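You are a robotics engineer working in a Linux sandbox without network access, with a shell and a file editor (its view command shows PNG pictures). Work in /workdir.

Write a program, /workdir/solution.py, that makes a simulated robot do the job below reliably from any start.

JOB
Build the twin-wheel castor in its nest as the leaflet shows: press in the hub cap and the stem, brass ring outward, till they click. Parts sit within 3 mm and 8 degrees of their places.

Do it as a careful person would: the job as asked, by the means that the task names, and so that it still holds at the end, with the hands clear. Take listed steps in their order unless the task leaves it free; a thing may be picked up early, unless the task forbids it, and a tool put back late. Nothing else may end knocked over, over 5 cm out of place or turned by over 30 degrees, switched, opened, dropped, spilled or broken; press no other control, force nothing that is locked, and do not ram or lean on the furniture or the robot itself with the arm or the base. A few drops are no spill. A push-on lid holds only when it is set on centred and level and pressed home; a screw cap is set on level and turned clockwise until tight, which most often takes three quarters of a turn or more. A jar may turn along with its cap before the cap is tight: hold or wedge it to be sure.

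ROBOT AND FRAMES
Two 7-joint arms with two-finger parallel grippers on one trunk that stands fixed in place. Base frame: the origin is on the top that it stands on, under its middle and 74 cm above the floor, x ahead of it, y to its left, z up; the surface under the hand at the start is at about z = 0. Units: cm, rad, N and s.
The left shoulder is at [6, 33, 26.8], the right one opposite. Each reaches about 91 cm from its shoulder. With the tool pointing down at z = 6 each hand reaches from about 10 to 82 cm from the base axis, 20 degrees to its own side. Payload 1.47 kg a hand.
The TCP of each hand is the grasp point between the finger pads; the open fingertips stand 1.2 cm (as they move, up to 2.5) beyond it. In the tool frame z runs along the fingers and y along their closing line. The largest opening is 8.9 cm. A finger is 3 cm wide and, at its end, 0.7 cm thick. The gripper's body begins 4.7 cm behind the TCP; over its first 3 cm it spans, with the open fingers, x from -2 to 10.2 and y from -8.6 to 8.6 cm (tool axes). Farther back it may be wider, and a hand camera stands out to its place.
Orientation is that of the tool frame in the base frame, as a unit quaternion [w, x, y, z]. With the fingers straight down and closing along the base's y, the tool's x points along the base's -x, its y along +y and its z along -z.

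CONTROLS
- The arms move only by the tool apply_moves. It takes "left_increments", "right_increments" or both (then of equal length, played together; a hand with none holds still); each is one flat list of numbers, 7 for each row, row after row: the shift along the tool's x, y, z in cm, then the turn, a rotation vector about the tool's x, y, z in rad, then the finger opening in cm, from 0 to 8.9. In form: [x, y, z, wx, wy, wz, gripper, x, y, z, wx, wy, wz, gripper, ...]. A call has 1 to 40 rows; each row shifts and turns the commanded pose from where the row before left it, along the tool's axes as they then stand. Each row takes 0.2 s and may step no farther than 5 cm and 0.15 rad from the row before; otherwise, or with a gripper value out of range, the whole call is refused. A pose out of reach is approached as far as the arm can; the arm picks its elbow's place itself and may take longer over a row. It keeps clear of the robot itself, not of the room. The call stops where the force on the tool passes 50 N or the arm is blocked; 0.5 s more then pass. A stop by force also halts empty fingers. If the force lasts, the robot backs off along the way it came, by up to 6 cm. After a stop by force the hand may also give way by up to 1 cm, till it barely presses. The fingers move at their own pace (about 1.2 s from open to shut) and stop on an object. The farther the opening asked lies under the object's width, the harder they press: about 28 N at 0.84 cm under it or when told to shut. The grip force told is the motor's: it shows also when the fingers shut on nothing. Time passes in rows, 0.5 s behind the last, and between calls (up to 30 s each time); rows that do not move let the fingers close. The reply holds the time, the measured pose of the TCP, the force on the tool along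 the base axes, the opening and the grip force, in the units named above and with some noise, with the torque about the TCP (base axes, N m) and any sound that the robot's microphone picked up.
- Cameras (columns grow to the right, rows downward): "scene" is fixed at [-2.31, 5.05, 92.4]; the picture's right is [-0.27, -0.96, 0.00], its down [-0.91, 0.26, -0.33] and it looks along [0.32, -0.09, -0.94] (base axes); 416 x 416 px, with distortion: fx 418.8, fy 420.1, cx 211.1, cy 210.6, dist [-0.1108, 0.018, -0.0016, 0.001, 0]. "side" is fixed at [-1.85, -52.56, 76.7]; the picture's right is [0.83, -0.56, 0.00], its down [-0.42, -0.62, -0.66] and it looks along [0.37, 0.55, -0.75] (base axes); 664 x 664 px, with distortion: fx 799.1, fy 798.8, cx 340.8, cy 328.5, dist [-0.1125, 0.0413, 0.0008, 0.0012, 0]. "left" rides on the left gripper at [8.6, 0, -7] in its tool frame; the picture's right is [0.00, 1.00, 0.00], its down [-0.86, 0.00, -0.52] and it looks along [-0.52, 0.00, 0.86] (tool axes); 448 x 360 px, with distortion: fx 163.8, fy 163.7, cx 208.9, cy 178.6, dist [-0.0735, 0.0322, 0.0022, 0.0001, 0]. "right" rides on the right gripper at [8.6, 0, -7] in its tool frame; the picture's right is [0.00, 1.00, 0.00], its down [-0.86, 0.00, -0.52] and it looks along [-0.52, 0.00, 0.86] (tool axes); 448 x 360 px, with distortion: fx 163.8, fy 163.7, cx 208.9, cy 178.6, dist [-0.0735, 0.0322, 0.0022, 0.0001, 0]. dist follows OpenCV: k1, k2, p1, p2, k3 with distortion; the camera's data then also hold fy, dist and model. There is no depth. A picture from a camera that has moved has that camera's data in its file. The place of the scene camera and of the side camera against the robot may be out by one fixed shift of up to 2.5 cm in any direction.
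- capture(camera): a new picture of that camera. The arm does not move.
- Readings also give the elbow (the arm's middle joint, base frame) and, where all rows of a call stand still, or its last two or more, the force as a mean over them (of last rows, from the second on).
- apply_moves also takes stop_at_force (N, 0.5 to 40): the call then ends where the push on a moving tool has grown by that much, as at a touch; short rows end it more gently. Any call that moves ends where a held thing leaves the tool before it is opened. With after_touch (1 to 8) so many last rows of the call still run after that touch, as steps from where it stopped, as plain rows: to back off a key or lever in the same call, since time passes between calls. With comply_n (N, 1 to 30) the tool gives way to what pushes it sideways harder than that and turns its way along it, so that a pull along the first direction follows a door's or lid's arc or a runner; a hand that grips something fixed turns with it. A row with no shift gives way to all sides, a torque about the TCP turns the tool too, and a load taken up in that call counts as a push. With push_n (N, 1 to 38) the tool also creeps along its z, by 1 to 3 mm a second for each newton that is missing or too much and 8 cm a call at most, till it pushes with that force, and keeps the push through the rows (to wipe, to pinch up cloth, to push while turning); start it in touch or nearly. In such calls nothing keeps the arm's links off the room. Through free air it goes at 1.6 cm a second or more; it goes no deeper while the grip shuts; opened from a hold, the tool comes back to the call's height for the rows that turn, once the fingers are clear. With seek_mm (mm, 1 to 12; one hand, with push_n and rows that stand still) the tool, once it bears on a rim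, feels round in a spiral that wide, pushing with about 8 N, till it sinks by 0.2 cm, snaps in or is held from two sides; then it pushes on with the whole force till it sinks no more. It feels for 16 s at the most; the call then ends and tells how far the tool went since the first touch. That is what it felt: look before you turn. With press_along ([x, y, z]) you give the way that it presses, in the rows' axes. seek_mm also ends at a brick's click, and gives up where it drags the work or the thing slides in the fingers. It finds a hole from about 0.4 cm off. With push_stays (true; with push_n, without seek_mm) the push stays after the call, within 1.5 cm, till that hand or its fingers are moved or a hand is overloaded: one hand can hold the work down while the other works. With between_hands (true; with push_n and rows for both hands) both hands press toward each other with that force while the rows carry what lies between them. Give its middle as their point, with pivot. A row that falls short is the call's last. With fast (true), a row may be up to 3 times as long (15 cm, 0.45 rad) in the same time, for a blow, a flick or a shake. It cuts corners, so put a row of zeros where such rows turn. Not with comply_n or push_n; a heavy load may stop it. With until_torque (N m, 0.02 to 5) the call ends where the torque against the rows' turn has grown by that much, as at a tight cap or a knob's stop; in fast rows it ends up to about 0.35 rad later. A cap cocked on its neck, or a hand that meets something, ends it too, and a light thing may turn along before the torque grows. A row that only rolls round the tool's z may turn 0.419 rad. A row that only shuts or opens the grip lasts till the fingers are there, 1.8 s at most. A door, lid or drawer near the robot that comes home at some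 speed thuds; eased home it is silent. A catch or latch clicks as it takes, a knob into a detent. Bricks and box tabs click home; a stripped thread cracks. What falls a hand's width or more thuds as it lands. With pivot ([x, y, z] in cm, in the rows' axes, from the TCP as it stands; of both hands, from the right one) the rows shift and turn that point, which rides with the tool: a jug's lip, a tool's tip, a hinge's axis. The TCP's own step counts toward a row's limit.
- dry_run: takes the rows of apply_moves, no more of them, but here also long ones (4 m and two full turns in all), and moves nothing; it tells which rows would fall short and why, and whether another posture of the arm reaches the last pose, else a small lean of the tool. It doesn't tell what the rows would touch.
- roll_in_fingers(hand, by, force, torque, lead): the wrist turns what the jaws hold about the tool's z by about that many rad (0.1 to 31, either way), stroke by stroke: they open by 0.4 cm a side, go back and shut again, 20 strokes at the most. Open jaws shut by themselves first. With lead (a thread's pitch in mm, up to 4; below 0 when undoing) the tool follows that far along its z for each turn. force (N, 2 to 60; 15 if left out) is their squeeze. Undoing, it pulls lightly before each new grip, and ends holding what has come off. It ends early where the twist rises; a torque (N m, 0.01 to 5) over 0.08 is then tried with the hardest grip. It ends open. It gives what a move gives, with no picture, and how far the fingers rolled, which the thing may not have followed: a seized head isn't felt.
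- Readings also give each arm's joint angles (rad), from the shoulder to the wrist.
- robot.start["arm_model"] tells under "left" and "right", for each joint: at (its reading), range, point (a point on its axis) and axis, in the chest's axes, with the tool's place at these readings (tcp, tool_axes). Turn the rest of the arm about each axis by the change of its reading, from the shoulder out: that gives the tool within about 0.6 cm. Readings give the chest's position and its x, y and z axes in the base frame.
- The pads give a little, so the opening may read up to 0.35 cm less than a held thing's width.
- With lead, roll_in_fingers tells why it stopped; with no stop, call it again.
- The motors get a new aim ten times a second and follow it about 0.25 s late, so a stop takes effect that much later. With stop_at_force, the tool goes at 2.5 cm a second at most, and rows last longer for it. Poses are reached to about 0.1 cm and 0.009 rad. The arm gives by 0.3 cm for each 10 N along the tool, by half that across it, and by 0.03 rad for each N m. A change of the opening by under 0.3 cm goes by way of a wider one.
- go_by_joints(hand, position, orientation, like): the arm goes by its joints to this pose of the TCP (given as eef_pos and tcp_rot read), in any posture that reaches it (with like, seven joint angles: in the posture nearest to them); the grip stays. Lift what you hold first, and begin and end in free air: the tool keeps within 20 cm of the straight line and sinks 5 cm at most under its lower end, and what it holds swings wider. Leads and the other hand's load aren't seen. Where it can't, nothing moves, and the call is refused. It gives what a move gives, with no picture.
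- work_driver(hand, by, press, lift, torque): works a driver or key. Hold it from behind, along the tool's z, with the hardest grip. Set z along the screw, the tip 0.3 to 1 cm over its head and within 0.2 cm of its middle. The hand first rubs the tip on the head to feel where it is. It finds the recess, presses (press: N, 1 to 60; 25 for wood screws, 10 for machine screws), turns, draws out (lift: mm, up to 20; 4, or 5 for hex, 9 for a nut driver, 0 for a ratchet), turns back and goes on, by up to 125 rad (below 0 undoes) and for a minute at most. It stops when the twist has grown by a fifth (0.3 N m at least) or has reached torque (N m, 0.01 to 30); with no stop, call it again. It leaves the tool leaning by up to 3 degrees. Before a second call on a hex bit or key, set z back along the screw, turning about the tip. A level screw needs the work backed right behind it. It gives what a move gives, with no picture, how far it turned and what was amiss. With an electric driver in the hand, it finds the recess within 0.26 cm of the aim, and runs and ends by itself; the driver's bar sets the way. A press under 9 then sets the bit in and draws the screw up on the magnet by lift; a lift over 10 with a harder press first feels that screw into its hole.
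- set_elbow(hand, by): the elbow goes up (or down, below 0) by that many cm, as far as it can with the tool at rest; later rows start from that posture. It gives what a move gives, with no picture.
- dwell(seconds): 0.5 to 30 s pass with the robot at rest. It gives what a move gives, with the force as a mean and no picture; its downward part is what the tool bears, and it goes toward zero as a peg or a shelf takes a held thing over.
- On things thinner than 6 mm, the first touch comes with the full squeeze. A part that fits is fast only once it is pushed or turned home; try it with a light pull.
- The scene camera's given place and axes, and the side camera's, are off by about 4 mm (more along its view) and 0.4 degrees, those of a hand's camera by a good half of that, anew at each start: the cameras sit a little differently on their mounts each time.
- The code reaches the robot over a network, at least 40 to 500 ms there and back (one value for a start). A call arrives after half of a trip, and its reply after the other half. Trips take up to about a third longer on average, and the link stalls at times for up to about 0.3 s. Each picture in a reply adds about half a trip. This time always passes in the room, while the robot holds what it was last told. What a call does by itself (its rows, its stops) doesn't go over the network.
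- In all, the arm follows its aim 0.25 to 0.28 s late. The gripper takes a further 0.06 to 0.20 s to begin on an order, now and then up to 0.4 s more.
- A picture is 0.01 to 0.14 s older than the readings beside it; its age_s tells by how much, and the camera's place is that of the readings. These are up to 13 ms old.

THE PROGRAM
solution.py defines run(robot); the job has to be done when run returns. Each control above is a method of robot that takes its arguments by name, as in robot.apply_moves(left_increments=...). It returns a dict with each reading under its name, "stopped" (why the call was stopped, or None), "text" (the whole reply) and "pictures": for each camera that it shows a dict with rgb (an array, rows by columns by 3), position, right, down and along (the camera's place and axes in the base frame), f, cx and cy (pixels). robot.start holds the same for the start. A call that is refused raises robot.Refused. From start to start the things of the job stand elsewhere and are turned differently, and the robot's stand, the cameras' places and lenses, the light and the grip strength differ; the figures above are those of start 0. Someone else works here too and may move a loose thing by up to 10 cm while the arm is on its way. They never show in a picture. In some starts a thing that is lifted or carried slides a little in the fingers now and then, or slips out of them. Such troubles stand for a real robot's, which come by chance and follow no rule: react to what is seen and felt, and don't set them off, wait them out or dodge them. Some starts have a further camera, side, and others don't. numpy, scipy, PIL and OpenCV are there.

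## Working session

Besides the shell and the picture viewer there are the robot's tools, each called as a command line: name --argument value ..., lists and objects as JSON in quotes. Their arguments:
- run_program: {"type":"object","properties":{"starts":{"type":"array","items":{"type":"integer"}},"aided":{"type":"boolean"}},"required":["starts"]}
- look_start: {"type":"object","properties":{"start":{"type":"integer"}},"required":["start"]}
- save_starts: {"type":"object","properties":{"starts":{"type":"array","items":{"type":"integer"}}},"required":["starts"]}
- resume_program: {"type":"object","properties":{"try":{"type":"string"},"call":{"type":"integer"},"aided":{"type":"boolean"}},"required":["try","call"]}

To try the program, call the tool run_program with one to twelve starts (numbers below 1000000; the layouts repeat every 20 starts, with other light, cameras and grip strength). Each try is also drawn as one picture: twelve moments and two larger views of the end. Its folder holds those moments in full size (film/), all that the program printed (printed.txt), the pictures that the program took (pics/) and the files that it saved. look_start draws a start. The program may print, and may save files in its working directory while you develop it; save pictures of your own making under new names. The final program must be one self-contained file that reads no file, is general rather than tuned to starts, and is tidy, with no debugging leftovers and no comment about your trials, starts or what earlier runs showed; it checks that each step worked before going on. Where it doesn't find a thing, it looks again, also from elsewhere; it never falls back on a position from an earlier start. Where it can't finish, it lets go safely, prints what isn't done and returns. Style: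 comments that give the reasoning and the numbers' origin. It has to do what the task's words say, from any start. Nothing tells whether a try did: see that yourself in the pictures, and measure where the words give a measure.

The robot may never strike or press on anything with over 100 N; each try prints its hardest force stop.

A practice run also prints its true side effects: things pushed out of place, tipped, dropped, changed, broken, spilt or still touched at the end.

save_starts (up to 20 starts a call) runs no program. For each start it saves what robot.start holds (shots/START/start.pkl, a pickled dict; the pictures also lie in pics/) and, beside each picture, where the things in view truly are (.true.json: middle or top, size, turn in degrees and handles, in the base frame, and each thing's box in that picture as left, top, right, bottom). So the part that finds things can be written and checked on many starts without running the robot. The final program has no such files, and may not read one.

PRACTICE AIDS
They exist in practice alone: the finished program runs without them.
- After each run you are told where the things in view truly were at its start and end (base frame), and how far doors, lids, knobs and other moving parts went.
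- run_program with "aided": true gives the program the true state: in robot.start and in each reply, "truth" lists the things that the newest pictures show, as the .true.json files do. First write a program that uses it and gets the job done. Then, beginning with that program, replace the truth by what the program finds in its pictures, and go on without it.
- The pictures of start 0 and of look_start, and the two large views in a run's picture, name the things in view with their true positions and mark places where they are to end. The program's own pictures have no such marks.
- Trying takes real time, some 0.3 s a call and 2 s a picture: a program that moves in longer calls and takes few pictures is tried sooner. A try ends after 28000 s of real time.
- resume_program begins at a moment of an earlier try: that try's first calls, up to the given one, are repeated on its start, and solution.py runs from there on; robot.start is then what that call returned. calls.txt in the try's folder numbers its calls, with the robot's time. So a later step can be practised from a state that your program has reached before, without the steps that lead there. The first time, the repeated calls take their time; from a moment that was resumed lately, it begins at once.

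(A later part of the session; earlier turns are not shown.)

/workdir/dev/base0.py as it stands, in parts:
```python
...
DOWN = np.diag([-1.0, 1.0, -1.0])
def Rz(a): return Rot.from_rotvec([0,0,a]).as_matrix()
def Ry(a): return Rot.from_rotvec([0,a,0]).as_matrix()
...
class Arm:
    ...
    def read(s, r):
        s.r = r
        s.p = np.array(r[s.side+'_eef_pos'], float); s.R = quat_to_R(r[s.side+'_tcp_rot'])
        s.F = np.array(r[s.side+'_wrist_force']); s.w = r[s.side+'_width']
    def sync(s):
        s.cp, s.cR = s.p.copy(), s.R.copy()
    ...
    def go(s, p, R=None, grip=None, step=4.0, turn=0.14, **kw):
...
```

View /workdir/v/a.png

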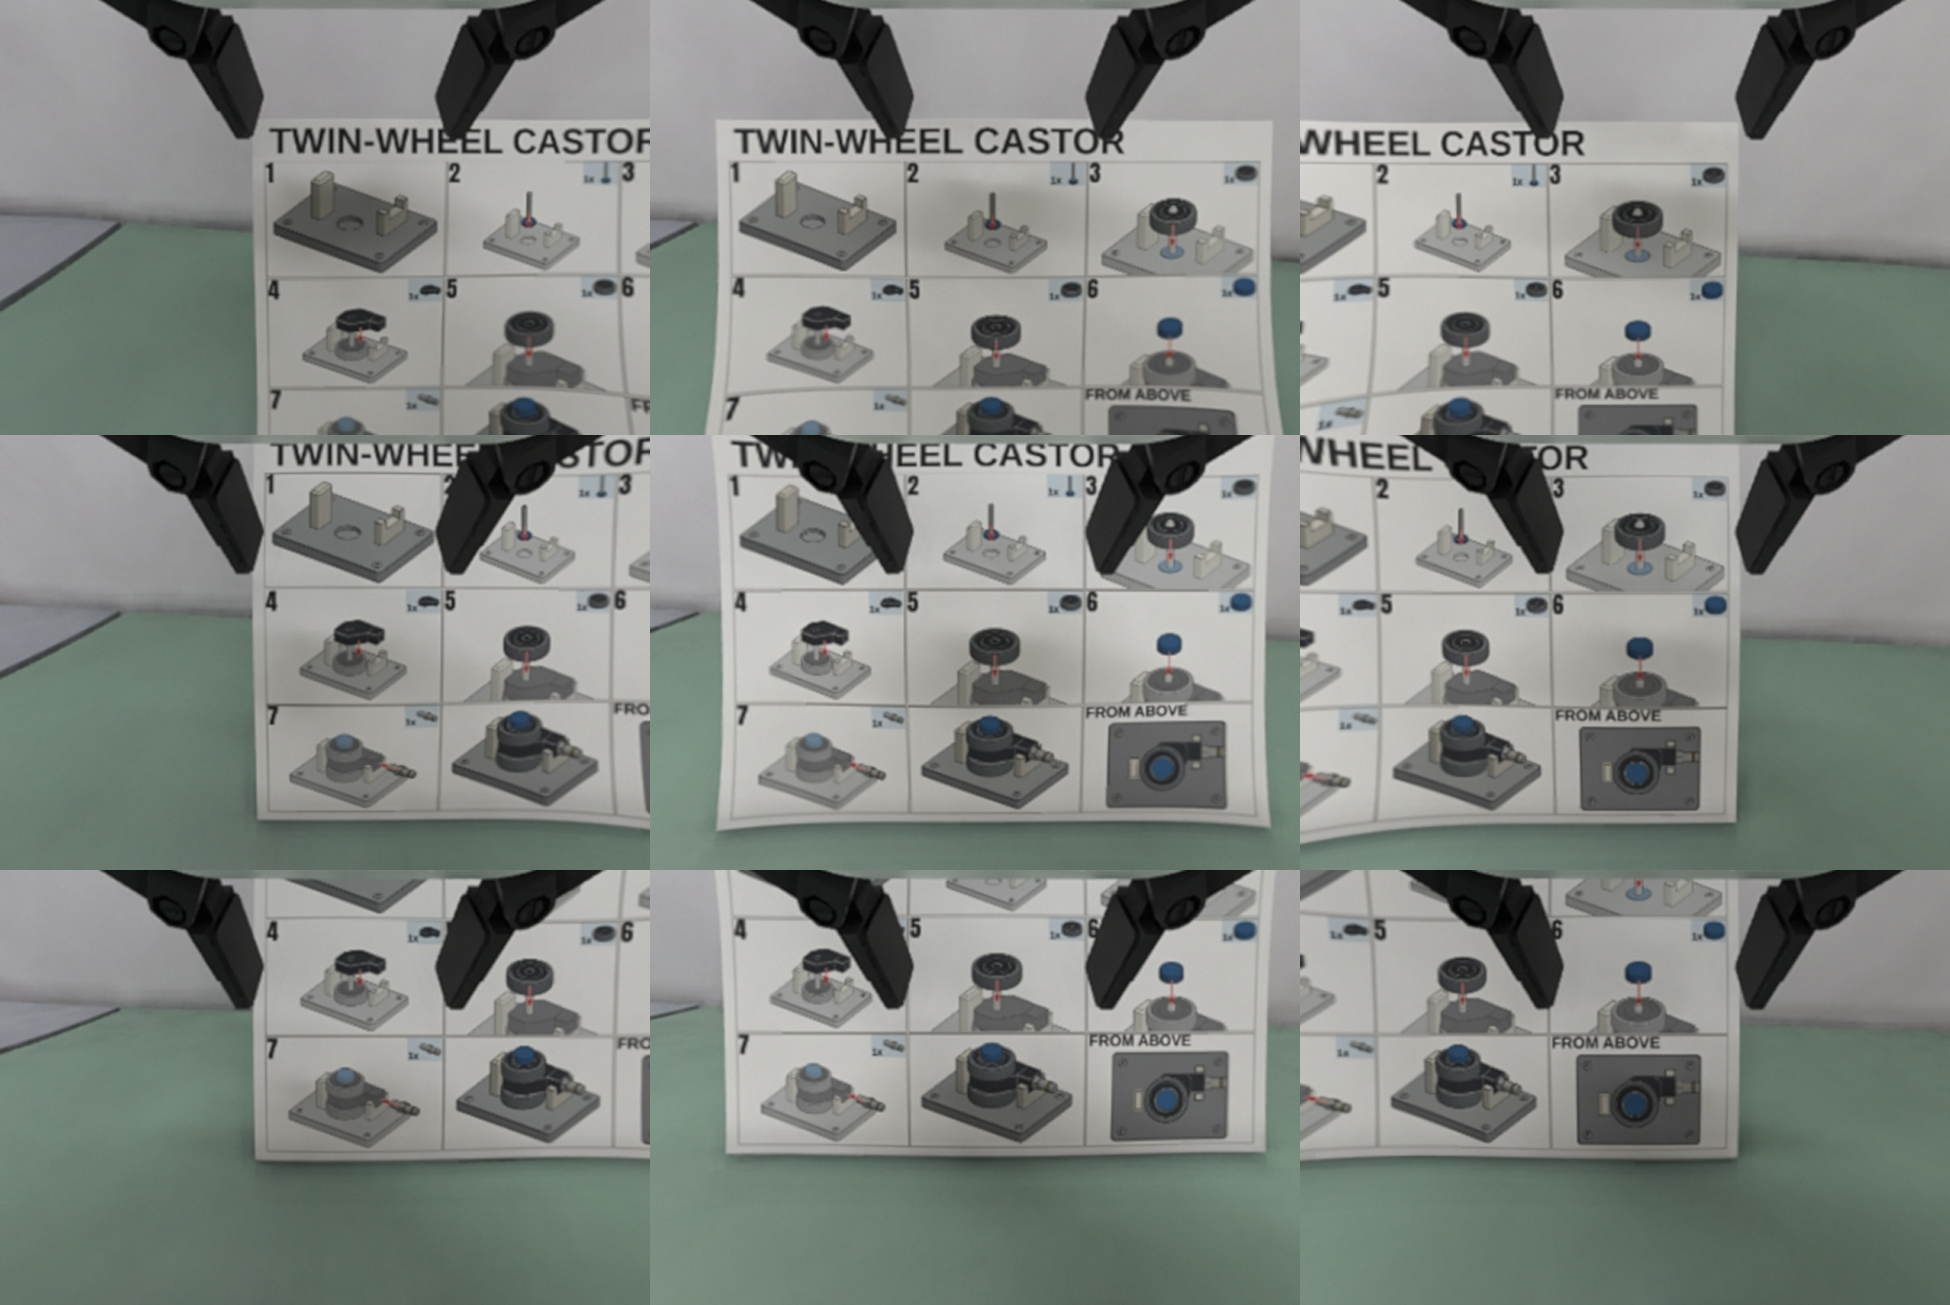

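View /workdir/runs/003_start0/film.png

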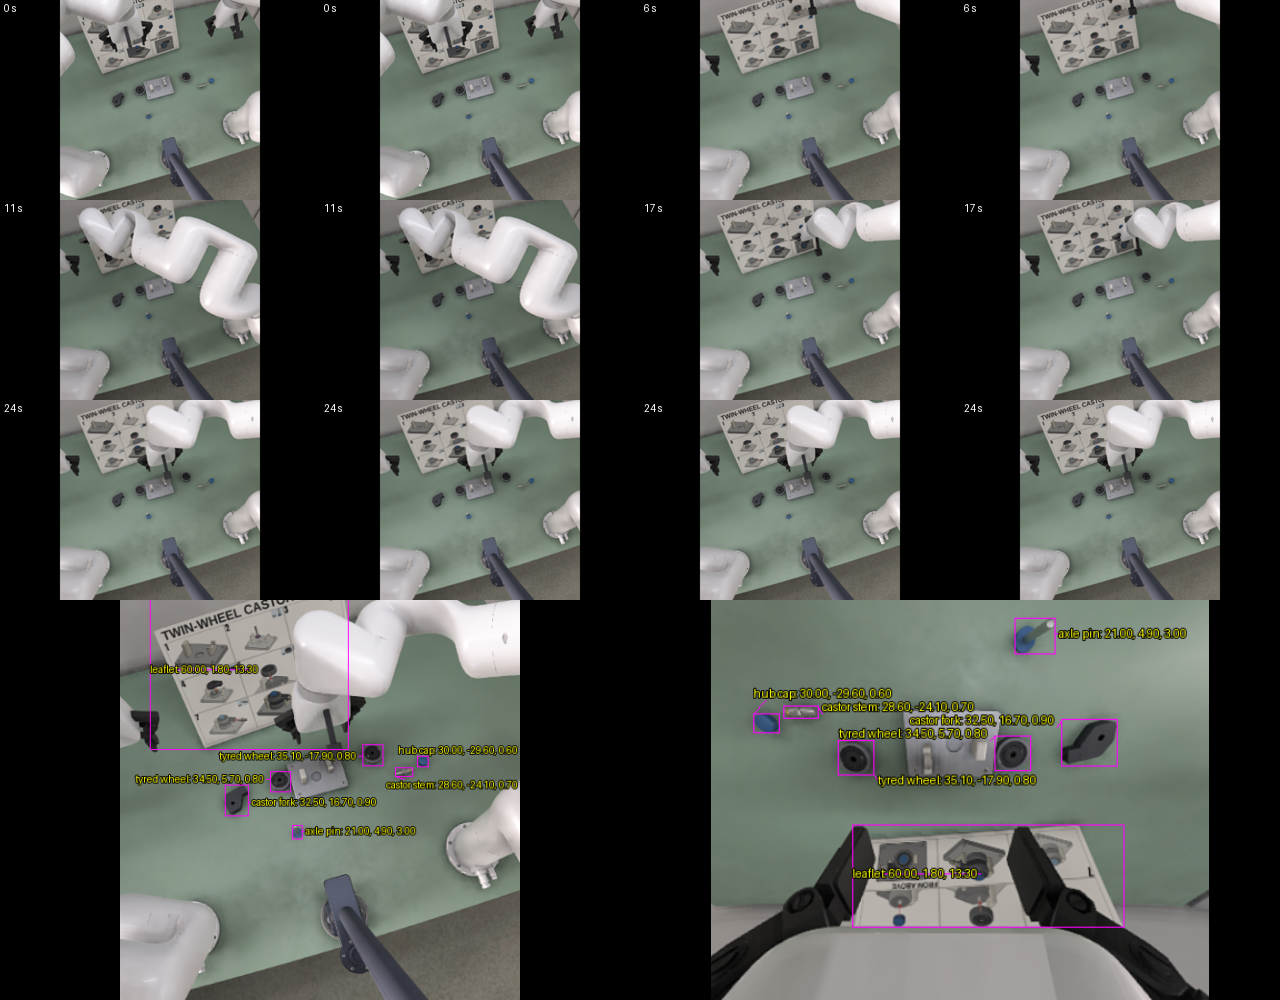

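```bash
cd /workdir; cat > dev/exp2.py <<'E'
CAM=np.array([8.6,0,-7.0])
def run(robot):
    L, Rr = Arm(robot,'left'), Arm(robot,'right')
    shots=[]
    def cap(a,name):
        r=robot.capture(camera=a.side); shots.append((name,a.side,{k:v for k,v in r.items()}))
    T={}
    for t in robot.start['truth']: T.setdefault(t['name'],[]).append(np.array(t['centre']))
    L.go([30,35,30],DOWN)
    def view(a,name,tgt,yaw,pitch,back,h):
        R=Rz(np.radians(yaw))@Ry(-np.radians(pitch))@DOWN
        cam=np.array([tgt[0],tgt[1],h])-Rz(np.radians(yaw))@np.array([back,0,0])
        p=cam-R@CAM
        a.go([a.cp[0],a.cp[1],max(a.cp[2],11)])
        a.go([p[0],p[1],max(11,p[2])],R)
        a.go(p,R); cap(a,f'{name}_{yaw}_{pitch}_{back}_{h}')
    a=Rr
    st=T['castor stem'][0]
    view(a,'stem',st,0,0,0,10.5)
    view(a,'stem',st,0,25,2,7.0)
    view(a,'stem',st,-10,25,5,7.0)
    c=T['hub cap'][0]
    view(a,'cap',c,-30,25,5,7.0)
    w=T['tyred wheel'][1]
    view(a,'wheel',w,-20,0,0,10.5)
    view(a,'wheel',w,-20,25,2,7.5)
    view(a,'wheel',w,-20,25,6,7.0)
    n=np.array([33.5,-3.5,0])
    view(a,'nest',n,0,0,0,15)
    view(a,'nest',n,0,0,5,15)
    view(a,'nest',n,0,25,6,11)
    view(a,'nest',n,45,25,6,11)
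    view(a,'nest',n,90,25,8,12)
    view(a,'nest',n,90,0,2,15)
    view(a,'nest',n,-45,25,6,11)
    view(a,'nest',n,-90,25,8,12)
    a.go([a.cp[0],a.cp[1],20]); a.go([30,-35,25],DOWN)
    a=L
    f=T['castor fork'][0]
    view(a,'fork',f,0,0,0,11)
    view(a,'fork',f,0,25,6,7.5)
    view(a,'fork',f,45,0,1,11)
    view(a,'fork',f,100,25,7,7.5)
    view(a,'fork',f,-45,25,7,12)
    p=T['axle pin'][0]
    view(a,'pin',p,0,0,3,15.5)
    view(a,'pin',p,0,25,6,11.5)
    a.go([a.cp[0],a.cp[1],20]); a.go([30,35,25],DOWN)
    pickle.dump(shots,open('shots.pkl','wb'))
E
cat dev/base0.py dev/exp2.py > solution.py
```

```text
(no output)
```

run_program --starts '[0]' --aided true

```text
start 0: the program ran to its end; ended at 101 s after 93 calls; force stops 0; side effects: none; picture: runs/004_start0/film.png
truly, at the start (base frame, cm): axle pin middle [21.0, 4.9, 3.0], turned -33.0 degrees; tyred wheel middle [34.5, 5.7, 0.8], turned 59.0 degrees; tyred wheel middle [35.1, -17.9, 0.8], turned 167.0 degrees; castor fork middle [32.5, 16.7, 0.9], turned 112.0 degrees; hub cap middle [30.0, -29.6, 0.6], turned 143.0 degrees; castor stem middle [28.6, -24.1, 0.7], turned 3.0 degrees; leaflet middle [60.0, 1.8, 13.3], turned -85.0 degrees
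truly, at the end (base frame, cm): axle pin middle [21.0, 4.9, 3.0], turned -33.0 degrees; tyred wheel middle [34.5, 5.7, 0.8], turned 59.0 degrees; tyred wheel middle [35.1, -17.9, 0.8], turned 167.0 degrees; castor fork middle [32.5, 16.7, 0.9], turned 112.0 degrees; hub cap middle [30.0, -29.6, 0.6], turned 143.0 degrees; castor stem middle [28.6, -24.1, 0.7], turned 3.0 degrees
1.09 16.69 11.06] rot err [-0.002 -0.004  0.   ] F [-0.3 -0.1  0.3] w 8.87 stop None [] 70.6
left go [37.25 16.7  11.  ] at [37.24 16.58 10.95] rot err [-0.0028 -0.0012  0.0035] F [ 0.7 -0.6 -0.2] w 8.87 stop None [] 72.0
left go [37.25 16.7   4.79] at [37.15 16.57  4.81] rot err [-0.0011 -0.0012 -0.0043] F [0.6 0.8 1.5] w 8.87 stop None [] 73.2
left go [37.25 16.7  11.  ] at [37.09 16.59 11.  ] rot err [ 0.     -0.0012  0.    ] F [-0.3  0.6  0.1] w 8.87 stop None [] 74.5
left go [37.87 22.07 11.  ] at [38.   21.97 11.04] rot err [-0.0003 -0.0045 -0.0014] F [0.2 0.  0.5] w 8.87 stop None [] 76.6
left go [37.87 22.07  4.  ] at [37.75 22.21  4.13] rot err [ 0.0008 -0.0018  0.0005] F [-0.1 -0.3  0.1] w 8.87 stop None [] 77.6
left go [37.87 22.07 11.  ] at [37.63 22.07 11.07] rot err [-0.0014 -0.0071  0.0005] F [ 0.6 -0.4 -0.5] w 8.87 stop None [] 79.1
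left go [31.85 20.4  11.  ] at [31.9  20.44 10.98] rot err [-0.0003  0.0027  0.0029] F [ 0.1 -0.1 -0.8] w 8.87 stop None [] 81.4
left go [31.85 20.4   4.79] at [31.66 20.67  4.87] rot err [0.0009 0.0048 0.0005] F [-0.1  0.5  0.6] w 8.87 stop None [] 82.4
left go [31.85 20.4  11.  ] at [31.74 20.53 11.08] rot err [-0.0029  0.0009 -0.0031] F [0.7 0.4 0.3] w 8.87 stop None [] 83.7
left go [35.15 14.05 11.  ] at [35.32 14.09 10.95] rot err [ 0.003   0.0003 -0.0049] F [-0.1 -0.2  0.9] w 8.87 stop None [] 88.2
left go [35.15 14.05  9.29] at [35.22 14.03  9.19] rot err [0.0051 0.0025 0.0005] F [ 0.4  0.  -1.1] w 8.87 stop None [] 89.1
left go [35.15 14.05 11.  ] at [35.08 14.02 10.91] rot err [ 0.0012 -0.0006  0.0015] F [0.1 0.6 0.3] w 8.87 stop None [] 90.4
left go [26.6  4.9 11. ] at [26.51  4.86 10.9 ] rot err [ 0.002 -0.004  0.   ] F [-0.8 -0.5  0.2] w 8.87 stop None [] 92.4
left go [26.6  4.9  8.5] at [26.51  4.91  8.53] rot err [ 0.002 -0.004  0.002] F [-0.4 -0.7  0.1] w 8.87 stop None [] 93.3
left go [26.6  4.9 11. ] at [26.44  4.94 10.98] rot err [ 0.    -0.006  0.002] F [ 0.2  0.3 -0.4] w 8.87 stop None [] 94.4
left go [25.75  4.9  11.  ] at [25.6   4.83 11.07] rot err [-0.0069 -0.0032 -0.0056] F [-0.4 -0.3 -0.7] w 8.87 stop None [] 95.9
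left go [25.75  4.9   8.79] at [25.64  5.07  8.84] rot err [ 0.0004 -0.0012 -0.002 ] F [ 0.8  0.2 -0.3] w 8.87 stop None [] 96.8
left go [25.75  4.9  20.  ] at [25.67  4.87 19.97] rot err [-0.0035  0.0007 -0.0028] F [ 0.  -0.4  0.2] w 8.87 stop None [] 98.2
left go [30. 35. 25.] at [30.16 34.76 25.21] rot err [-0.002 -0.002 -0.004] F [ 0.  -0.1  0.9] w 8.87 stop None [] 100.5
```

```bash
cd /workdir; cat > dev/sheet.py <<'E'
import pickle,numpy as np,cv2,sys
from PIL import Image
def sheet(ims,names,path,cols=3,scale=1.5,gain=True):
    out=[]
    for im,n in zip(ims,names):
        im=im.astype(np.float32)
        if gain: im=255*(im/max(120,np.percentile(im,99.5)))**0.8
        im=np.clip(im,0,255).astype(np.uint8)
        im=cv2.resize(im,None,fx=scale,fy=scale,interpolation=cv2.INTER_CUBIC)
        cv2.putText(im,str(n),(4,16),0,0.55,(255,255,0),1)
        out.append(im)
    while len(out)%cols: out.append(out[0]*0)
    Image.fromarray(np.vstack([np.hstack(out[i:i+cols]) for i in range(0,len(out),cols)])).save(path)
E
python3 - <<'E'
import sys; sys.path.insert(0,'dev')
from sheet import *
sh=pickle.load(open('runs/004_start0/shots.pkl','rb'))
ims=[r['pictures'][s]['rgb'][0:260,60:360] for n,s,r in sh]; nm=[n for n,s,r in sh]
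sheet(ims[:7],nm[:7],'v/a.png',4,1.6)
sheet(ims[7:15],nm[7:15],'v/b.png',4,1.6)
sheet(ims[15:],nm[15:],'v/c.png',4,1.6)
E
```

```text
(no output)
```

View /workdir/v/a.png

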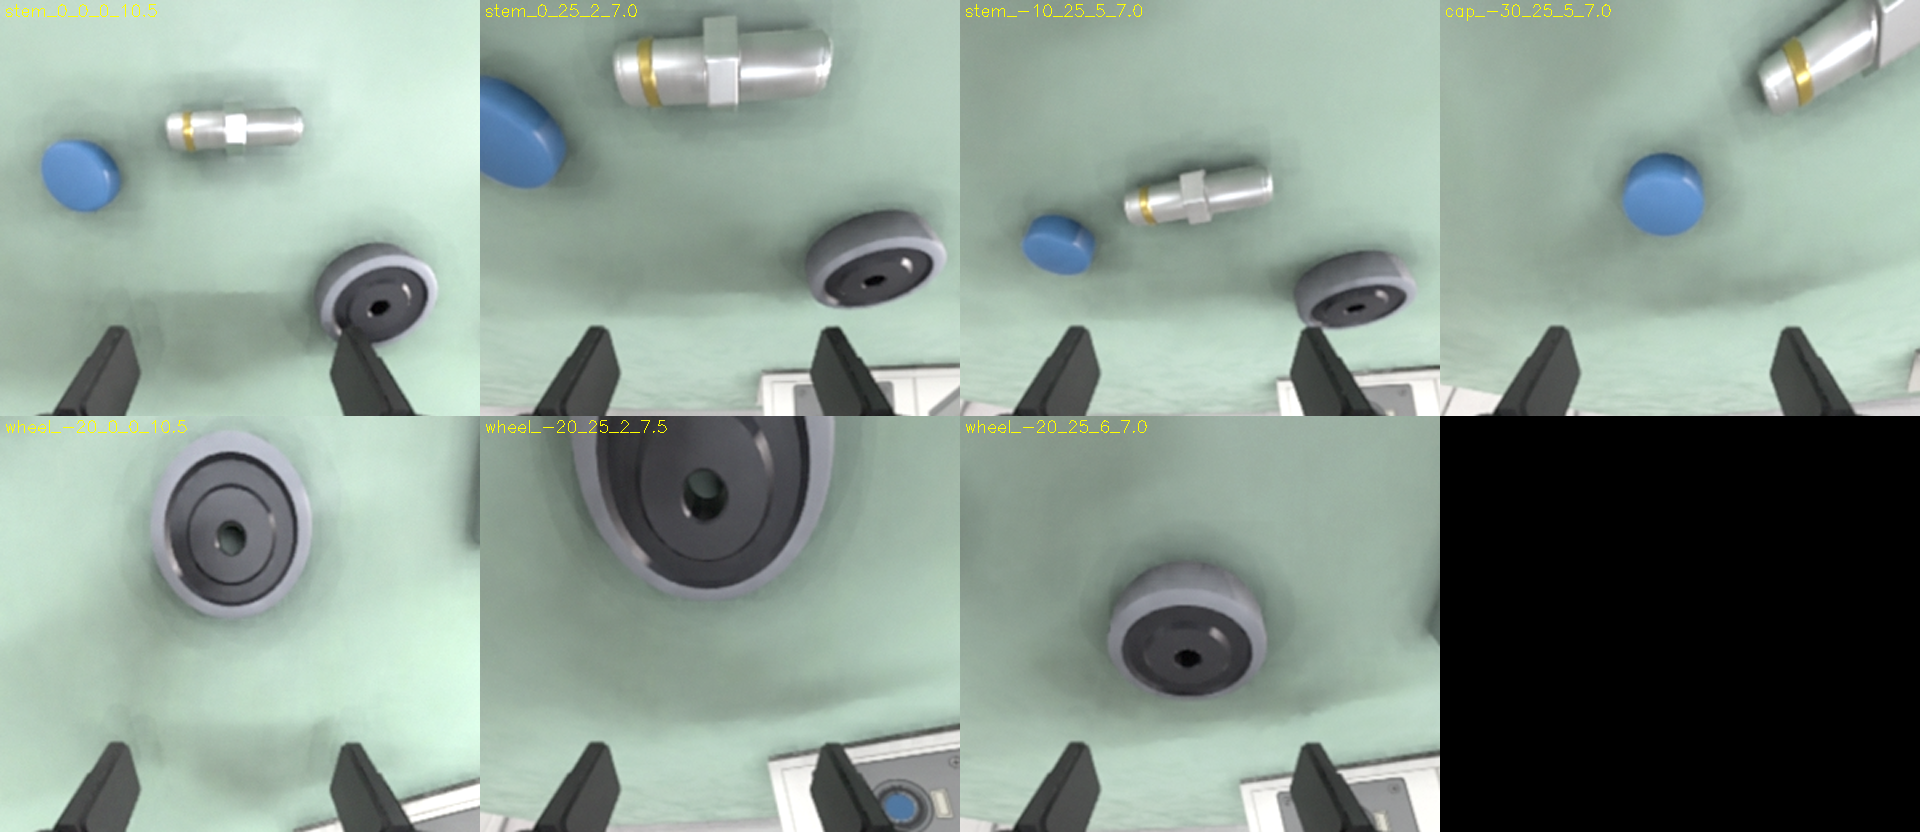

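View /workdir/v/b.png

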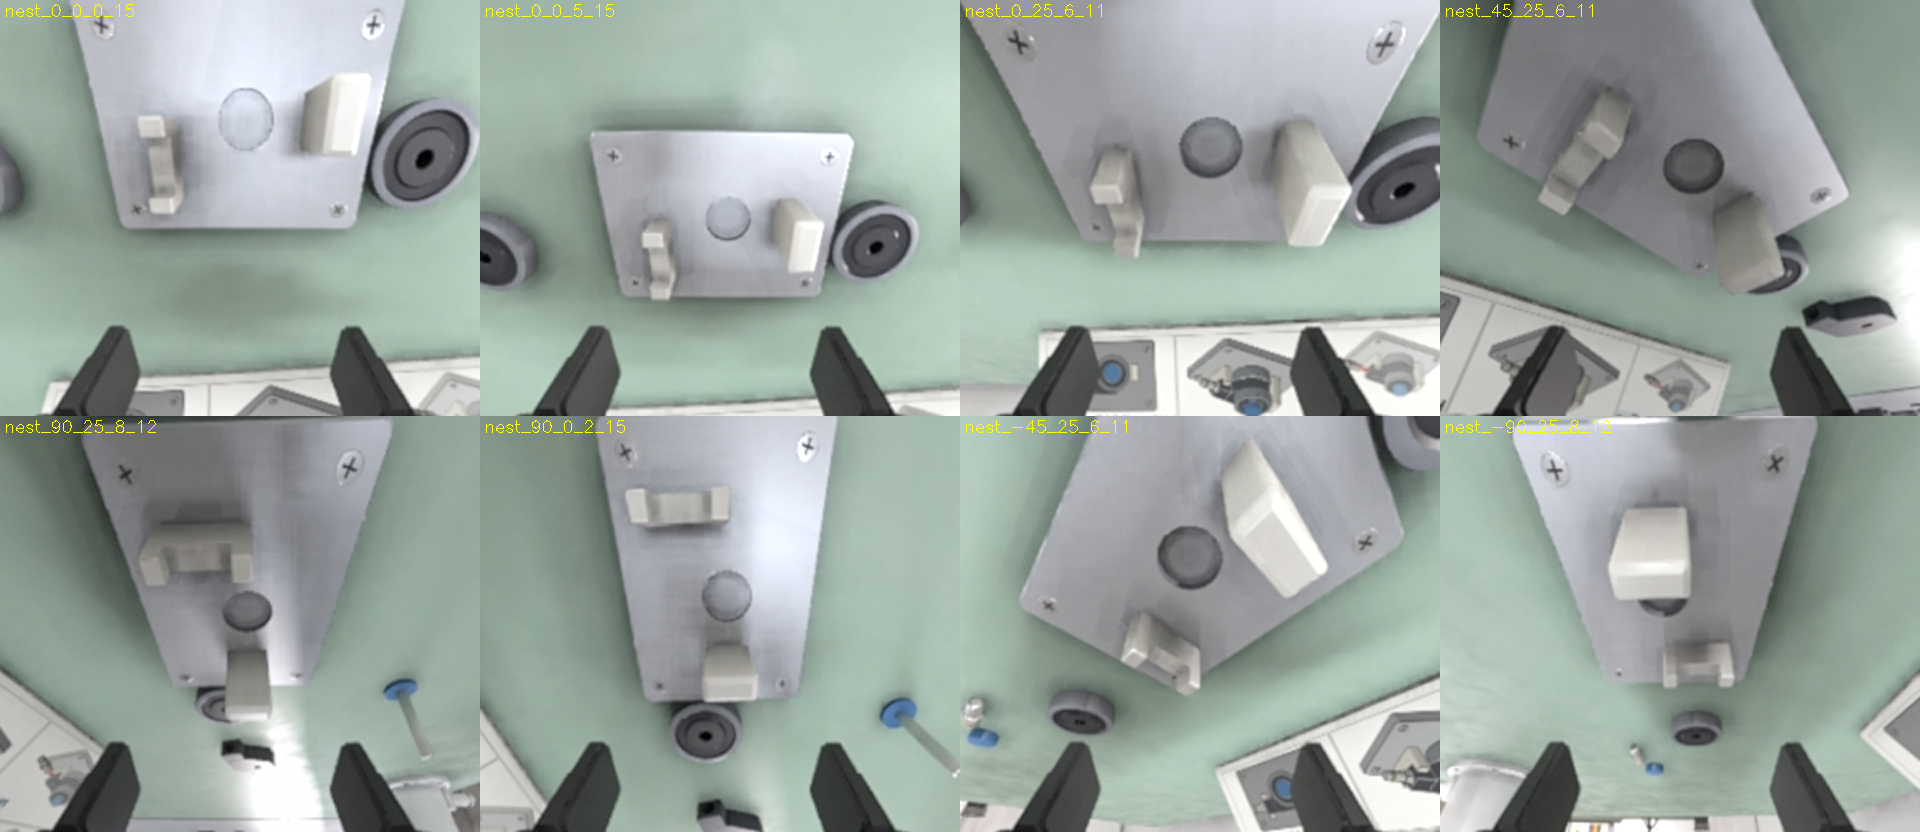

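View /workdir/v/c.png

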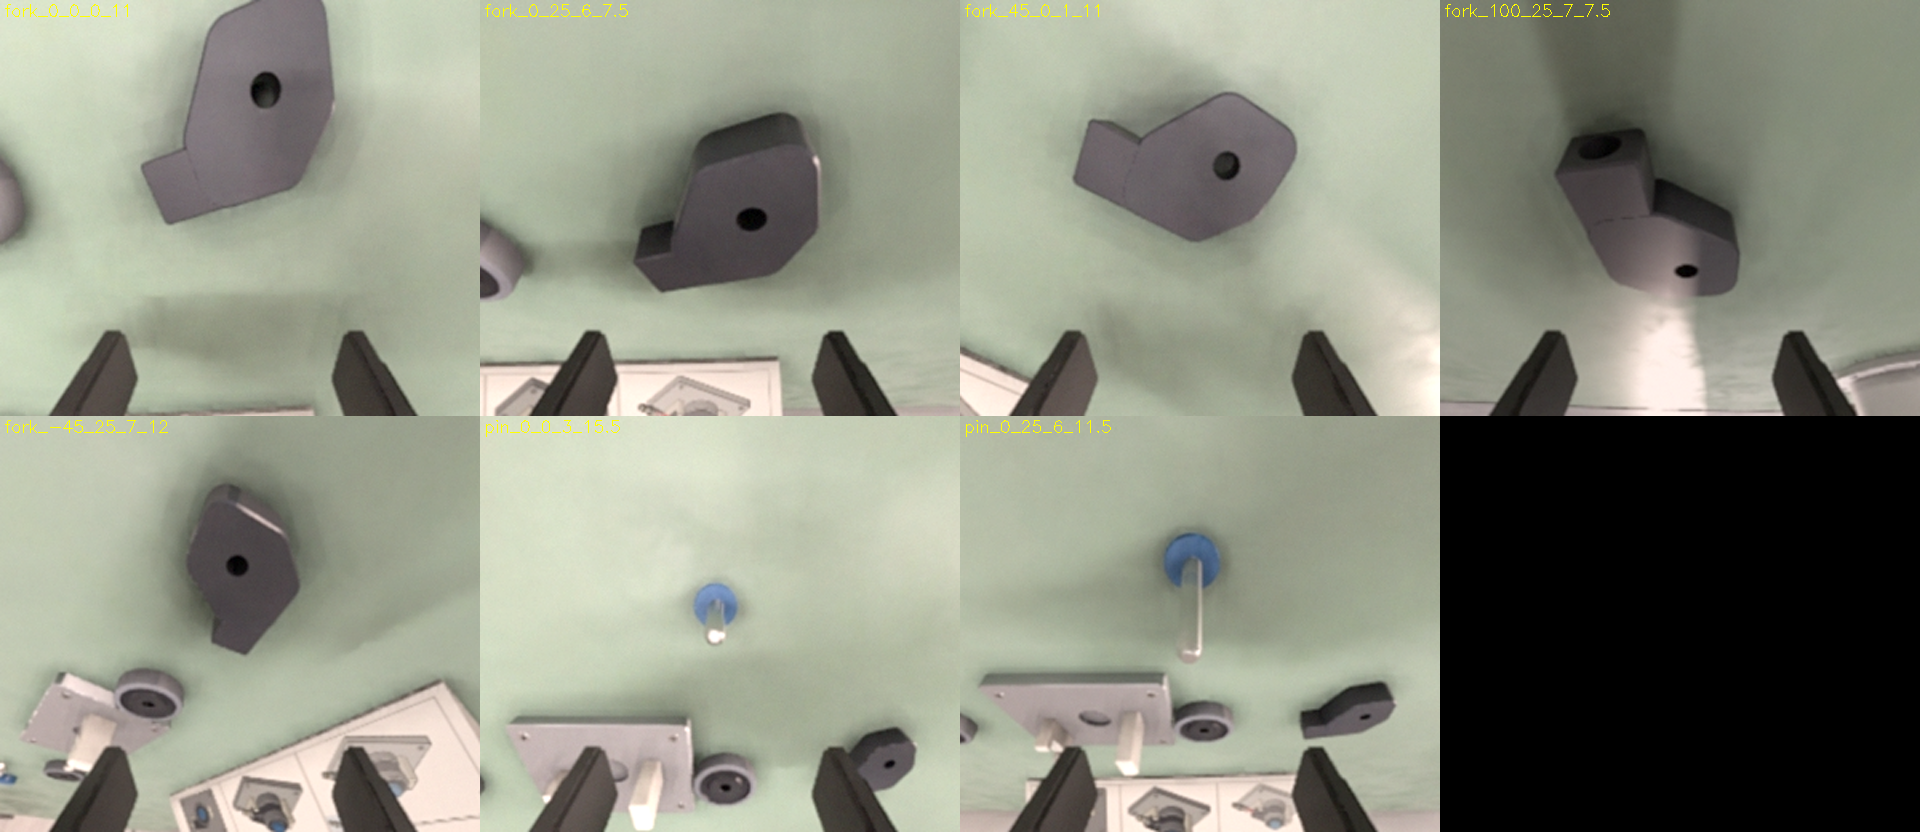

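```bash
cd /workdir; cat > dev/geo.py <<'E'
import numpy as np, cv2, pickle
from scipy.spatial.transform import Rotation as Rot
def quat_to_R(q): return Rot.from_quat([q[1], q[2], q[3], q[0]]).as_matrix()
class Cam:
    def __init__(s,p,corr=None):
        s.rgb=p['rgb']; s.pos=np.array(p['position'],float)
        M=np.array([p['right'],p['down'],p['along']],float).T
        u,_,vt=np.linalg.svd(M); s.R=u@vt
        s.K=np.array([p['f'],p.get('fy',p['f']),p['cx'],p['cy']]); s.d=np.array(p.get('dist',np.zeros(5)),float)
        if corr is not None:
            s.pos=s.pos+s.R@corr[:3]; s.R=s.R@Rot.from_rotvec(corr[3:6]).as_matrix()
    def proj(s,P):
        q=(np.asarray(P,float)-s.pos)@s.R
        x=q[...,0]/q[...,2]; y=q[...,1]/q[...,2]; r2=x*x+y*y
        k1,k2,p1,p2,k3=s.d; g=1+r2*(k1+r2*(k2+r2*k3))
        return np.stack([s.K[0]*(x*g+2*p1*x*y+p2*(r2+2*x*x))+s.K[2], s.K[1]*(y*g+p1*(r2+2*y*y)+2*p2*x*y)+s.K[3]],-1)
    def ray(s,uv):
        uv=np.asarray(uv,float).reshape(-1,1,2)
        K=np.array([[s.K[0],0,s.K[2]],[0,s.K[1],s.K[3]],[0,0,1]])
        n=cv2.undistortPointsIter(uv,K,s.d,None,None,(3,50,1e-9)).reshape(-1,2) if hasattr(cv2,'undistortPointsIter') else cv2.undistortPoints(uv,K,s.d,criteria=(3,50,1e-9)).reshape(-1,2)
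        return np.c_[n,np.ones(len(n))]@s.R.T
    def plane(s,uv,z):
        d=s.ray(uv); return s.pos+d*((z-s.pos[2])/d[:,2:3])
    def ortho(s,c,half,res,z,yaw=0):
        # up = +x, left = +y
        g=np.arange(-half,half,1/res)+0.5/res
        X,Y=np.meshgrid(-g,-g,indexing='ij')
        ca,sa=np.cos(yaw),np.sin(yaw)
        P=np.stack([c[0]+ca*X-sa*Y,c[1]+sa*X+ca*Y,np.full_like(X,z)],-1)
        uv=s.proj(P).astype(np.float32)
        return cv2.remap(s.rgb,uv[...,0],uv[...,1],cv2.INTER_CUBIC)
E
python3 - <<'E'
import sys; sys.path.insert(0,'dev')
from geo import *
print(cv2.__version__, np.__version__)
import scipy; print(scipy.__version__)
sh=pickle.load(open('runs/004_start0/shots.pkl','rb'))
for n,s,r in sh:
    c=Cam(r['pictures'][s]); p=np.array(r[s+'_eef_pos']); R=quat_to_R(r[s+'_tcp_rot'])
    print(n.ljust(22),p,np.round(R.T@(c.pos-p),3),np.round(Rot.from_matrix(R.T@c.R).as_rotvec(),4),r['pictures'][s]['age_s'])
for s in range(8):
    d=pickle.load(open(f'shots/{s}/start.pkl','rb'))
    for sd in ('left','right'):
        c=Cam(d['pictures'][sd]); p=np.array(d[sd+'_eef_pos']); R=quat_to_R(d[sd+'_tcp_rot'])
        print(s,sd,np.round(R.T@(c.pos-p),3),np.round(Rot.from_matrix(R.T@c.R).as_rotvec(),4),c.K,c.d)
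E
```

```text
4.12.0 2.3.5
1.16.1Traceback (most recent call last):
  File "<stdin>", line 7, in <module>
KeyError: 'right_eef_pos'
```

```bash
cd /workdir; python3 - <<'E'
import sys; sys.path.insert(0,'dev')
from geo import *
import re
sh=pickle.load(open('runs/004_start0/shots.pkl','rb'))
print(sh[0][2].keys())
lines=[l for l in open('runs/004_start0/printed.txt') if ' go ' in l]
def nums(s): return np.array([float(x) for x in re.findall(r'-?\d+\.?\d*(?:e-?\d+)?',s)])
rec=[]
for l in lines:
    at=nums(l.split(' at ')[1].split('rot')[0]); rec.append((l.split()[0],at))
for n,s,r in sh:
    c=Cam(r['pictures'][s])
    Rm=np.array([[0,1,0],[-0.8552,0,-0.5183],[-0.5183,0,0.8552]]).T
    R=c.R@Rm.T
    best=min([(np.linalg.norm(R.T@(c.pos-at)-[8.6,0,-7]),i) for i,(sd,at) in enumerate(rec) if sd==s])
    print(n.ljust(22),np.round(R.T@(c.pos-rec[best[1]][1]),3),r['pictures'][s]['age_s'])
for s in range(8):
    d=pickle.load(open(f'shots/{s}/start.pkl','rb'))
    for sd in ('left','right'):
        c=Cam(d['pictures'][sd]); p=np.array(d[sd+'_eef_pos']); R=quat_to_R(d[sd+'_tcp_rot'])
        print(s,sd,np.round(R.T@(c.pos-p),3),np.round(Rot.from_matrix(R.T@c.R).as_rotvec(),4),c.K,c.d)
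E
```

```text
dict_keys(['stopped', 'text', 'taken', 'truth', 'pictures'])
stem_0_0_0_10.5        [ 8.57  -0.082 -7.239] 0.051
stem_0_25_2_7.0        [ 8.576 -0.083 -7.183] 0.028
stem_-10_25_5_7.0      [ 8.59  -0.085 -7.141] 0.025
cap_-30_25_5_7.0       [ 8.513 -0.127 -7.173] 0.038
wheel_-20_0_0_10.5     [ 8.589 -0.171 -7.174] 0.021
wheel_-20_25_2_7.5     [ 8.525 -0.119 -7.183] 0.035
wheel_-20_25_6_7.0     [ 8.527 -0.117 -7.174] 0.028
nest_0_0_0_15          [ 8.726 -0.09  -7.127] 0.032
nest_0_0_5_15          [ 8.621 -0.106 -7.202] 0.042
nest_0_25_6_11         [ 8.593 -0.112 -7.191] 0.036
nest_45_25_6_11        [ 8.595 -0.053 -7.229] 0.026
nest_90_25_8_12        [ 8.616  0.053 -7.217] 0.042
nest_90_0_2_15         [ 8.72   0.065 -7.172] 0.036
nest_-45_25_6_11       [ 8.479 -0.125 -7.163] 0.037
nest_-90_25_8_12       [ 8.384 -0.031 -7.103] 0.05
fork_0_0_0_11          [ 8.507  0.057 -7.041] 0.027
fork_0_25_6_7.5        [ 8.503  0.036 -6.986] 0.02
fork_45_0_1_11         [ 8.517 -0.023 -7.013] 0.046
fork_100_25_7_7.5      [ 8.565 -0.069 -6.999] 0.032
fork_-45_25_7_12       [ 8.5    0.09  -7.033] 0.033
pin_0_0_3_15.5         [ 8.488  0.043 -7.046] 0.046
pin_0_25_6_11.5        [ 8.465  0.027 -6.974] 0.04
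0 left [ 8.48   0.023 -7.06 ] [-0.4274 -0.426   1.5262] [163.8 163.7 208.9 178.6] [-0.0735  0.0322  0.0022  0.0001  0.    ]
0 right [ 8.63 -0.1  -7.19] [-0.4273 -0.4267  1.5282] [163.8 163.7 208.9 178.6] [-0.0735  0.0322  0.0022  0.0001  0.    ]
1 left [ 8.63 -0.01 -7.07] [-0.4249 -0.4265  1.5305] [163.8 163.7 208.9 178.6] [-0.0735  0.0322  0.0022  0.0001  0.    ]
1 right [ 8.51   0.113 -7.2  ] [-0.4255 -0.4264  1.5285] [163.8 163.7 208.9 178.6] [-0.0735  0.0322  0.0022  0.0001  0.    ]
2 left [ 8.466 -0.01  -7.077] [-0.424  -0.4247  1.5276] [163.8 163.7 208.9 178.6] [-0.0735  0.0322  0.0022  0.0001  0.    ]
2 right [ 8.6  -0.07 -7.16] [-0.4251 -0.425   1.5277] [163.8 163.7 208.9 178.6] [-0.0735  0.0322  0.0022  0.0001  0.    ]
3 left [ 8.57  0.09 -7.06] [-0.4276 -0.4264  1.5287] [163.8 163.7 208.9 178.6] [-0.0735  0.0322  0.0022  0.0001  0.    ]
3 right [ 8.49 -0.11 -7.22] [-0.4276 -0.4262  1.529 ] [163.8 163.7 208.9 178.6] [-0.0735  0.0322  0.0022  0.0001  0.    ]
4 left [ 8.6  -0.06 -7.04] [-0.4252 -0.4274  1.5288] [163.8 163.7 208.9 178.6] [-0.0735  0.0322  0.0022  0.0001  0.    ]
4 right [ 8.576  0.063 -7.157] [-0.424  -0.4267  1.5274] [163.8 163.7 208.9 178.6] [-0.0735  0.0322  0.0022  0.0001  0.    ]
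5 left [ 8.63 -0.02 -7.03] [-0.4244 -0.4266  1.5295] [163.8 163.7 208.9 178.6] [-0.0735  0.0322  0.0022  0.0001  0.    ]
5 right [ 8.466  0.069 -7.217] [-0.4251 -0.4253  1.5281] [163.8 163.7 208.9 178.6] [-0.0735  0.0322  0.0022  0.0001  0.    ]
6 left [ 8.496  0.02  -7.047] [-0.4272 -0.4244  1.529 ] [163.8 163.7 208.9 178.6] [-0.0735  0.0322  0.0022  0.0001  0.    ]
6 right [ 8.59 -0.09 -7.18] [-0.4268 -0.4252  1.5296] [163.8 163.7 208.9 178.6] [-0.0735  0.0322  0.0022  0.0001  0.    ]
7 left [ 8.52 -0.04 -7.06] [-0.4271 -0.4265  1.5299] [163.8 163.7 208.9 178.6] [-0.0735  0.0322  0.0022  0.0001  0.    ]
7 right [ 8.65  -0.017 -7.16 ] [-0.4269 -0.426   1.5281] [163.8 163.7 208.9 178.6] [-0.0735  0.0322  0.0022  0.0001  0.    ]
```

```bash
cd /workdir; cat > dev/exp3.py <<'E'
CAM=np.array([8.6,0,-7.0])
Rm=np.array([[0,1,0],[-0.8552,0,-0.5183],[-0.5183,0,0.8552]]).T
def run(robot):
    L, a = Arm(robot,'left'), Arm(robot,'right')
    shots=[]
    def cap(name):
        r=robot.capture(camera=a.side); p=r['pictures'][a.side]
        d=robot.dwell(seconds=0.5); a.read(d)
        shots.append((name,a.side,{k:v for k,v in r.items()},d))
        R=np.array([p['right'],p['down'],p['along']]).T@Rm.T
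        print('   cap',name,a.p,'cam-tcp(base)',np.round(p['position']-R@CAM-a.p,3),np.round(Rot.from_matrix(R@a.cR.T).as_rotvec(),4))
    L.go([30,35,30],DOWN)
    a.go([35,-15,15],DOWN)
    for i in range(4):
        r=robot.dwell(seconds=0.5); a.read(r); print('dwell',a.p,r['right_joint angles'])
    tgt=np.array([35,-15,15.]); 
    for i in range(4):
        a.go(a.cp+(tgt-a.p))
    print('small steps')
    for i in range(8): a.go(a.cp+[0.03,0,0])
    for i in range(8): a.go(a.cp+[-0.03,0,0])
    for i in range(5): a.go(a.cp+[0,0.03,0])
    for i in range(5): a.go(a.cp+[0,-0.03,0])
    print('descents')
    for i in range(8): a.go(a.cp+[0,0,-0.5])
    n=np.array([33.5,-3.5,0])
    def view(name,tgt,yaw,pitch,back,h):
        R=Rz(np.radians(yaw))@Ry(-np.radians(pitch))@DOWN
        cam=np.array([tgt[0],tgt[1],h])-Rz(np.radians(yaw))@np.array([back,0,0])
        p=cam-R@CAM
        a.go(p,R); robot.dwell(seconds=0.5); cap(f'{name}_{yaw}_{pitch}_{back}_{h}')
    for yaw in (0,45,90,135,90,0,-45,-90):
        view('nest',n,yaw,0,4,16)
        view('nest',n,yaw,20,8,13)
    a.go([30,-12,12],DOWN)
    a.go([24,-12,4],DOWN,grip=0)
    a.go([24,-12,4],DOWN,grip=0)
    a.go([24,-12,4],DOWN,grip=0)
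    cap('shut')
    r=a.go([24,-12,0],step=0.1,stop_at_force=4); print(r['text'])
    r=robot.dwell(seconds=0.5); print(r['text'])
    r=robot.apply_moves(right_increments=[0,0,0,0,0,0,0]); a.read(r); print('zero row',a.p,a.F)
    r=robot.apply_moves(right_increments=[0,0,-2,0,0,0,0]); a.read(r); print('up 2',a.p,a.F)
    a.sync()
    for g in (2.0,5.0,8.9):
        a.go([24,-12,4],grip=g); robot.dwell(seconds=1.5); cap(f'open{g}')
        r=a.go([24,-12,0],step=0.1,stop_at_force=4)
        r=robot.apply_moves(right_increments=[0,0,-2,0,0,0,g]); a.read(r); print('up 2',a.p,a.F); a.sync()
    a.go([30,-30,20])
    pickle.dump(shots,open('shots.pkl','wb'))
E
cat dev/base0.py dev/exp3.py > solution.py
```

```text
(no output)
```

run_program --starts '[0]' --aided true

```text
start 0: the program ran to its end; ended at 157 s after 137 calls; force stops 0; side effects: none; picture: runs/005_start0/film.png
truly, at the start (base frame, cm): axle pin middle [21.0, 4.9, 3.0], turned -33.0 degrees; tyred wheel middle [34.5, 5.7, 0.8], turned 59.0 degrees; tyred wheel middle [35.1, -17.9, 0.8], turned 167.0 degrees; castor fork middle [32.5, 16.7, 0.9], turned 112.0 degrees; hub cap middle [30.0, -29.6, 0.6], turned 143.0 degrees; castor stem middle [28.6, -24.1, 0.7], turned 3.0 degrees; leaflet middle [60.0, 1.8, 13.3], turned -85.0 degrees
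truly, at the end (base frame, cm): axle pin middle [21.0, 4.9, 3.0], turned -33.0 degrees; tyred wheel middle [34.5, 5.7, 0.8], turned 59.0 degrees; tyred wheel middle [35.1, -17.9, 0.8], turned 167.0 degrees; castor fork middle [32.5, 16.7, 0.9], turned 112.0 degrees; hub cap middle [30.0, -29.6, 0.6], turned 143.0 degrees; castor stem middle [28.6, -24.1, 0.7], turned 3.0 degrees; leaflet middle [60.0, 1.8, 13.3], turned -85.0 degrees
.02]
left_width: 8.87
left_finger_force: 0.1
left_joint angles: [0.511, -0.927, -0.377, 2.487, -0.298, 1.546, -2.857]
left_elbow: [-10.99, 44.68, 48.25]
right_eef_pos: [20.67, -2.86, 2.45]
right_tcp_rot: [0.003, 0.375, 0.927, 0.0]
right_wrist_force: [-0.1, -0.3, 0.4]
right_mean force: [-0.04, -0.27, 0.63]
right_wrist_torque: [0.01, 0.04, -0.02]
right_width: 0.0
right_finger_force: 22.9
right_joint angles: [-0.527, 1.573, 1.583, 2.601, -1.564, 1.585, -0.298]
right_elbow: [34.06, -43.18, 26.99]
chest position: [-0.0, -0.01, 26.8]
chest axes: [[1.0, 0.0, 0.0], [0.0, 1.0, 0.0], [0.0, 0.0, 1.0]]
zero row [20.67 -2.86  2.45] [-0.4 -0.1  0.1]
up 2 [20.62 -3.    4.36] [ 0.4 -0.5  0.9]
right go [ 24. -12.   4.] at [ 24.12 -11.76   4.24] rot err [0.0015 0.0037 0.    ] F [-0.6  0.1  0.9] w 2.01 stop None [] 125.7
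   cap open2.0 [ 24.16 -11.74   4.23] cam-tcp(base) [-0.029 -0.133  0.188] [-0.0006  0.0011  0.0006]
right go [ 24. -12.   0.] at [ 24.14 -11.86   2.56] rot err [-0.0019  0.0008 -0.    ] F [0.5 0.8 0.2] w 2.01 stop stopped in row 17 (right hand): the force on the tool changed by as much as was asked; the commanded pose now lies on the row's line, as far along as the tool got [] 133.4
up 2 [ 23.96 -11.88   4.62] [0.4 0.6 0.5]
right go [ 24. -12.   4.] at [ 24.09 -12.01   3.98] rot err [-0.0019  0.0008 -0.    ] F [-0.7 -0.4 -0.1] w 4.99 stop None [] 135.7
   cap open5.0 [ 24.09 -12.01   3.98] cam-tcp(base) [-0.033 -0.108  0.18 ] [-0.0004  0.0006  0.001 ]
right go [ 24. -12.   0.] at [ 24.19 -12.05   2.3 ] rot err [-0.0019  0.0008 -0.    ] F [-0.1  0.2  0.4] w 4.99 stop stopped in row 20 (right hand): the force on the tool changed by as much as was asked; the commanded pose now lies on the row's line, as far along as the tool got [] 143.8
up 2 [ 24.05 -11.93   4.42] [ 0.2  0.1 -0.2]
right go [ 24. -12.   4.] at [ 24.04 -12.03   4.  ] rot err [-0.0019  0.0008 -0.    ] F [ 0.5  0.3 -0.1] w 8.89 stop None [] 146.1
   cap open8.9 [ 24.04 -12.02   4.  ] cam-tcp(base) [-0.018 -0.125  0.18 ] [-0.0004  0.0005  0.0015]
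right go [ 24. -12.   0.] at [ 24.09 -12.14   2.34] rot err [-0.0026 -0.0011  0.0018] F [ 0.2 -0.6  0.7] w 8.89 stop stopped in row 19 (right hand): the force on the tool changed by as much as was asked; the commanded pose now lies on the row's line, as far along as the tool got [] 154.1
up 2 [ 24.01 -12.09   4.42] [-0.7 -0.6  0.3]
right go [ 30. -30.  20.] at [ 30.36 -29.89  19.81] rot err [0.0007 0.0019 0.0026] F [0.1 0.  0.6] w 8.89 stop None [] 157.0
```

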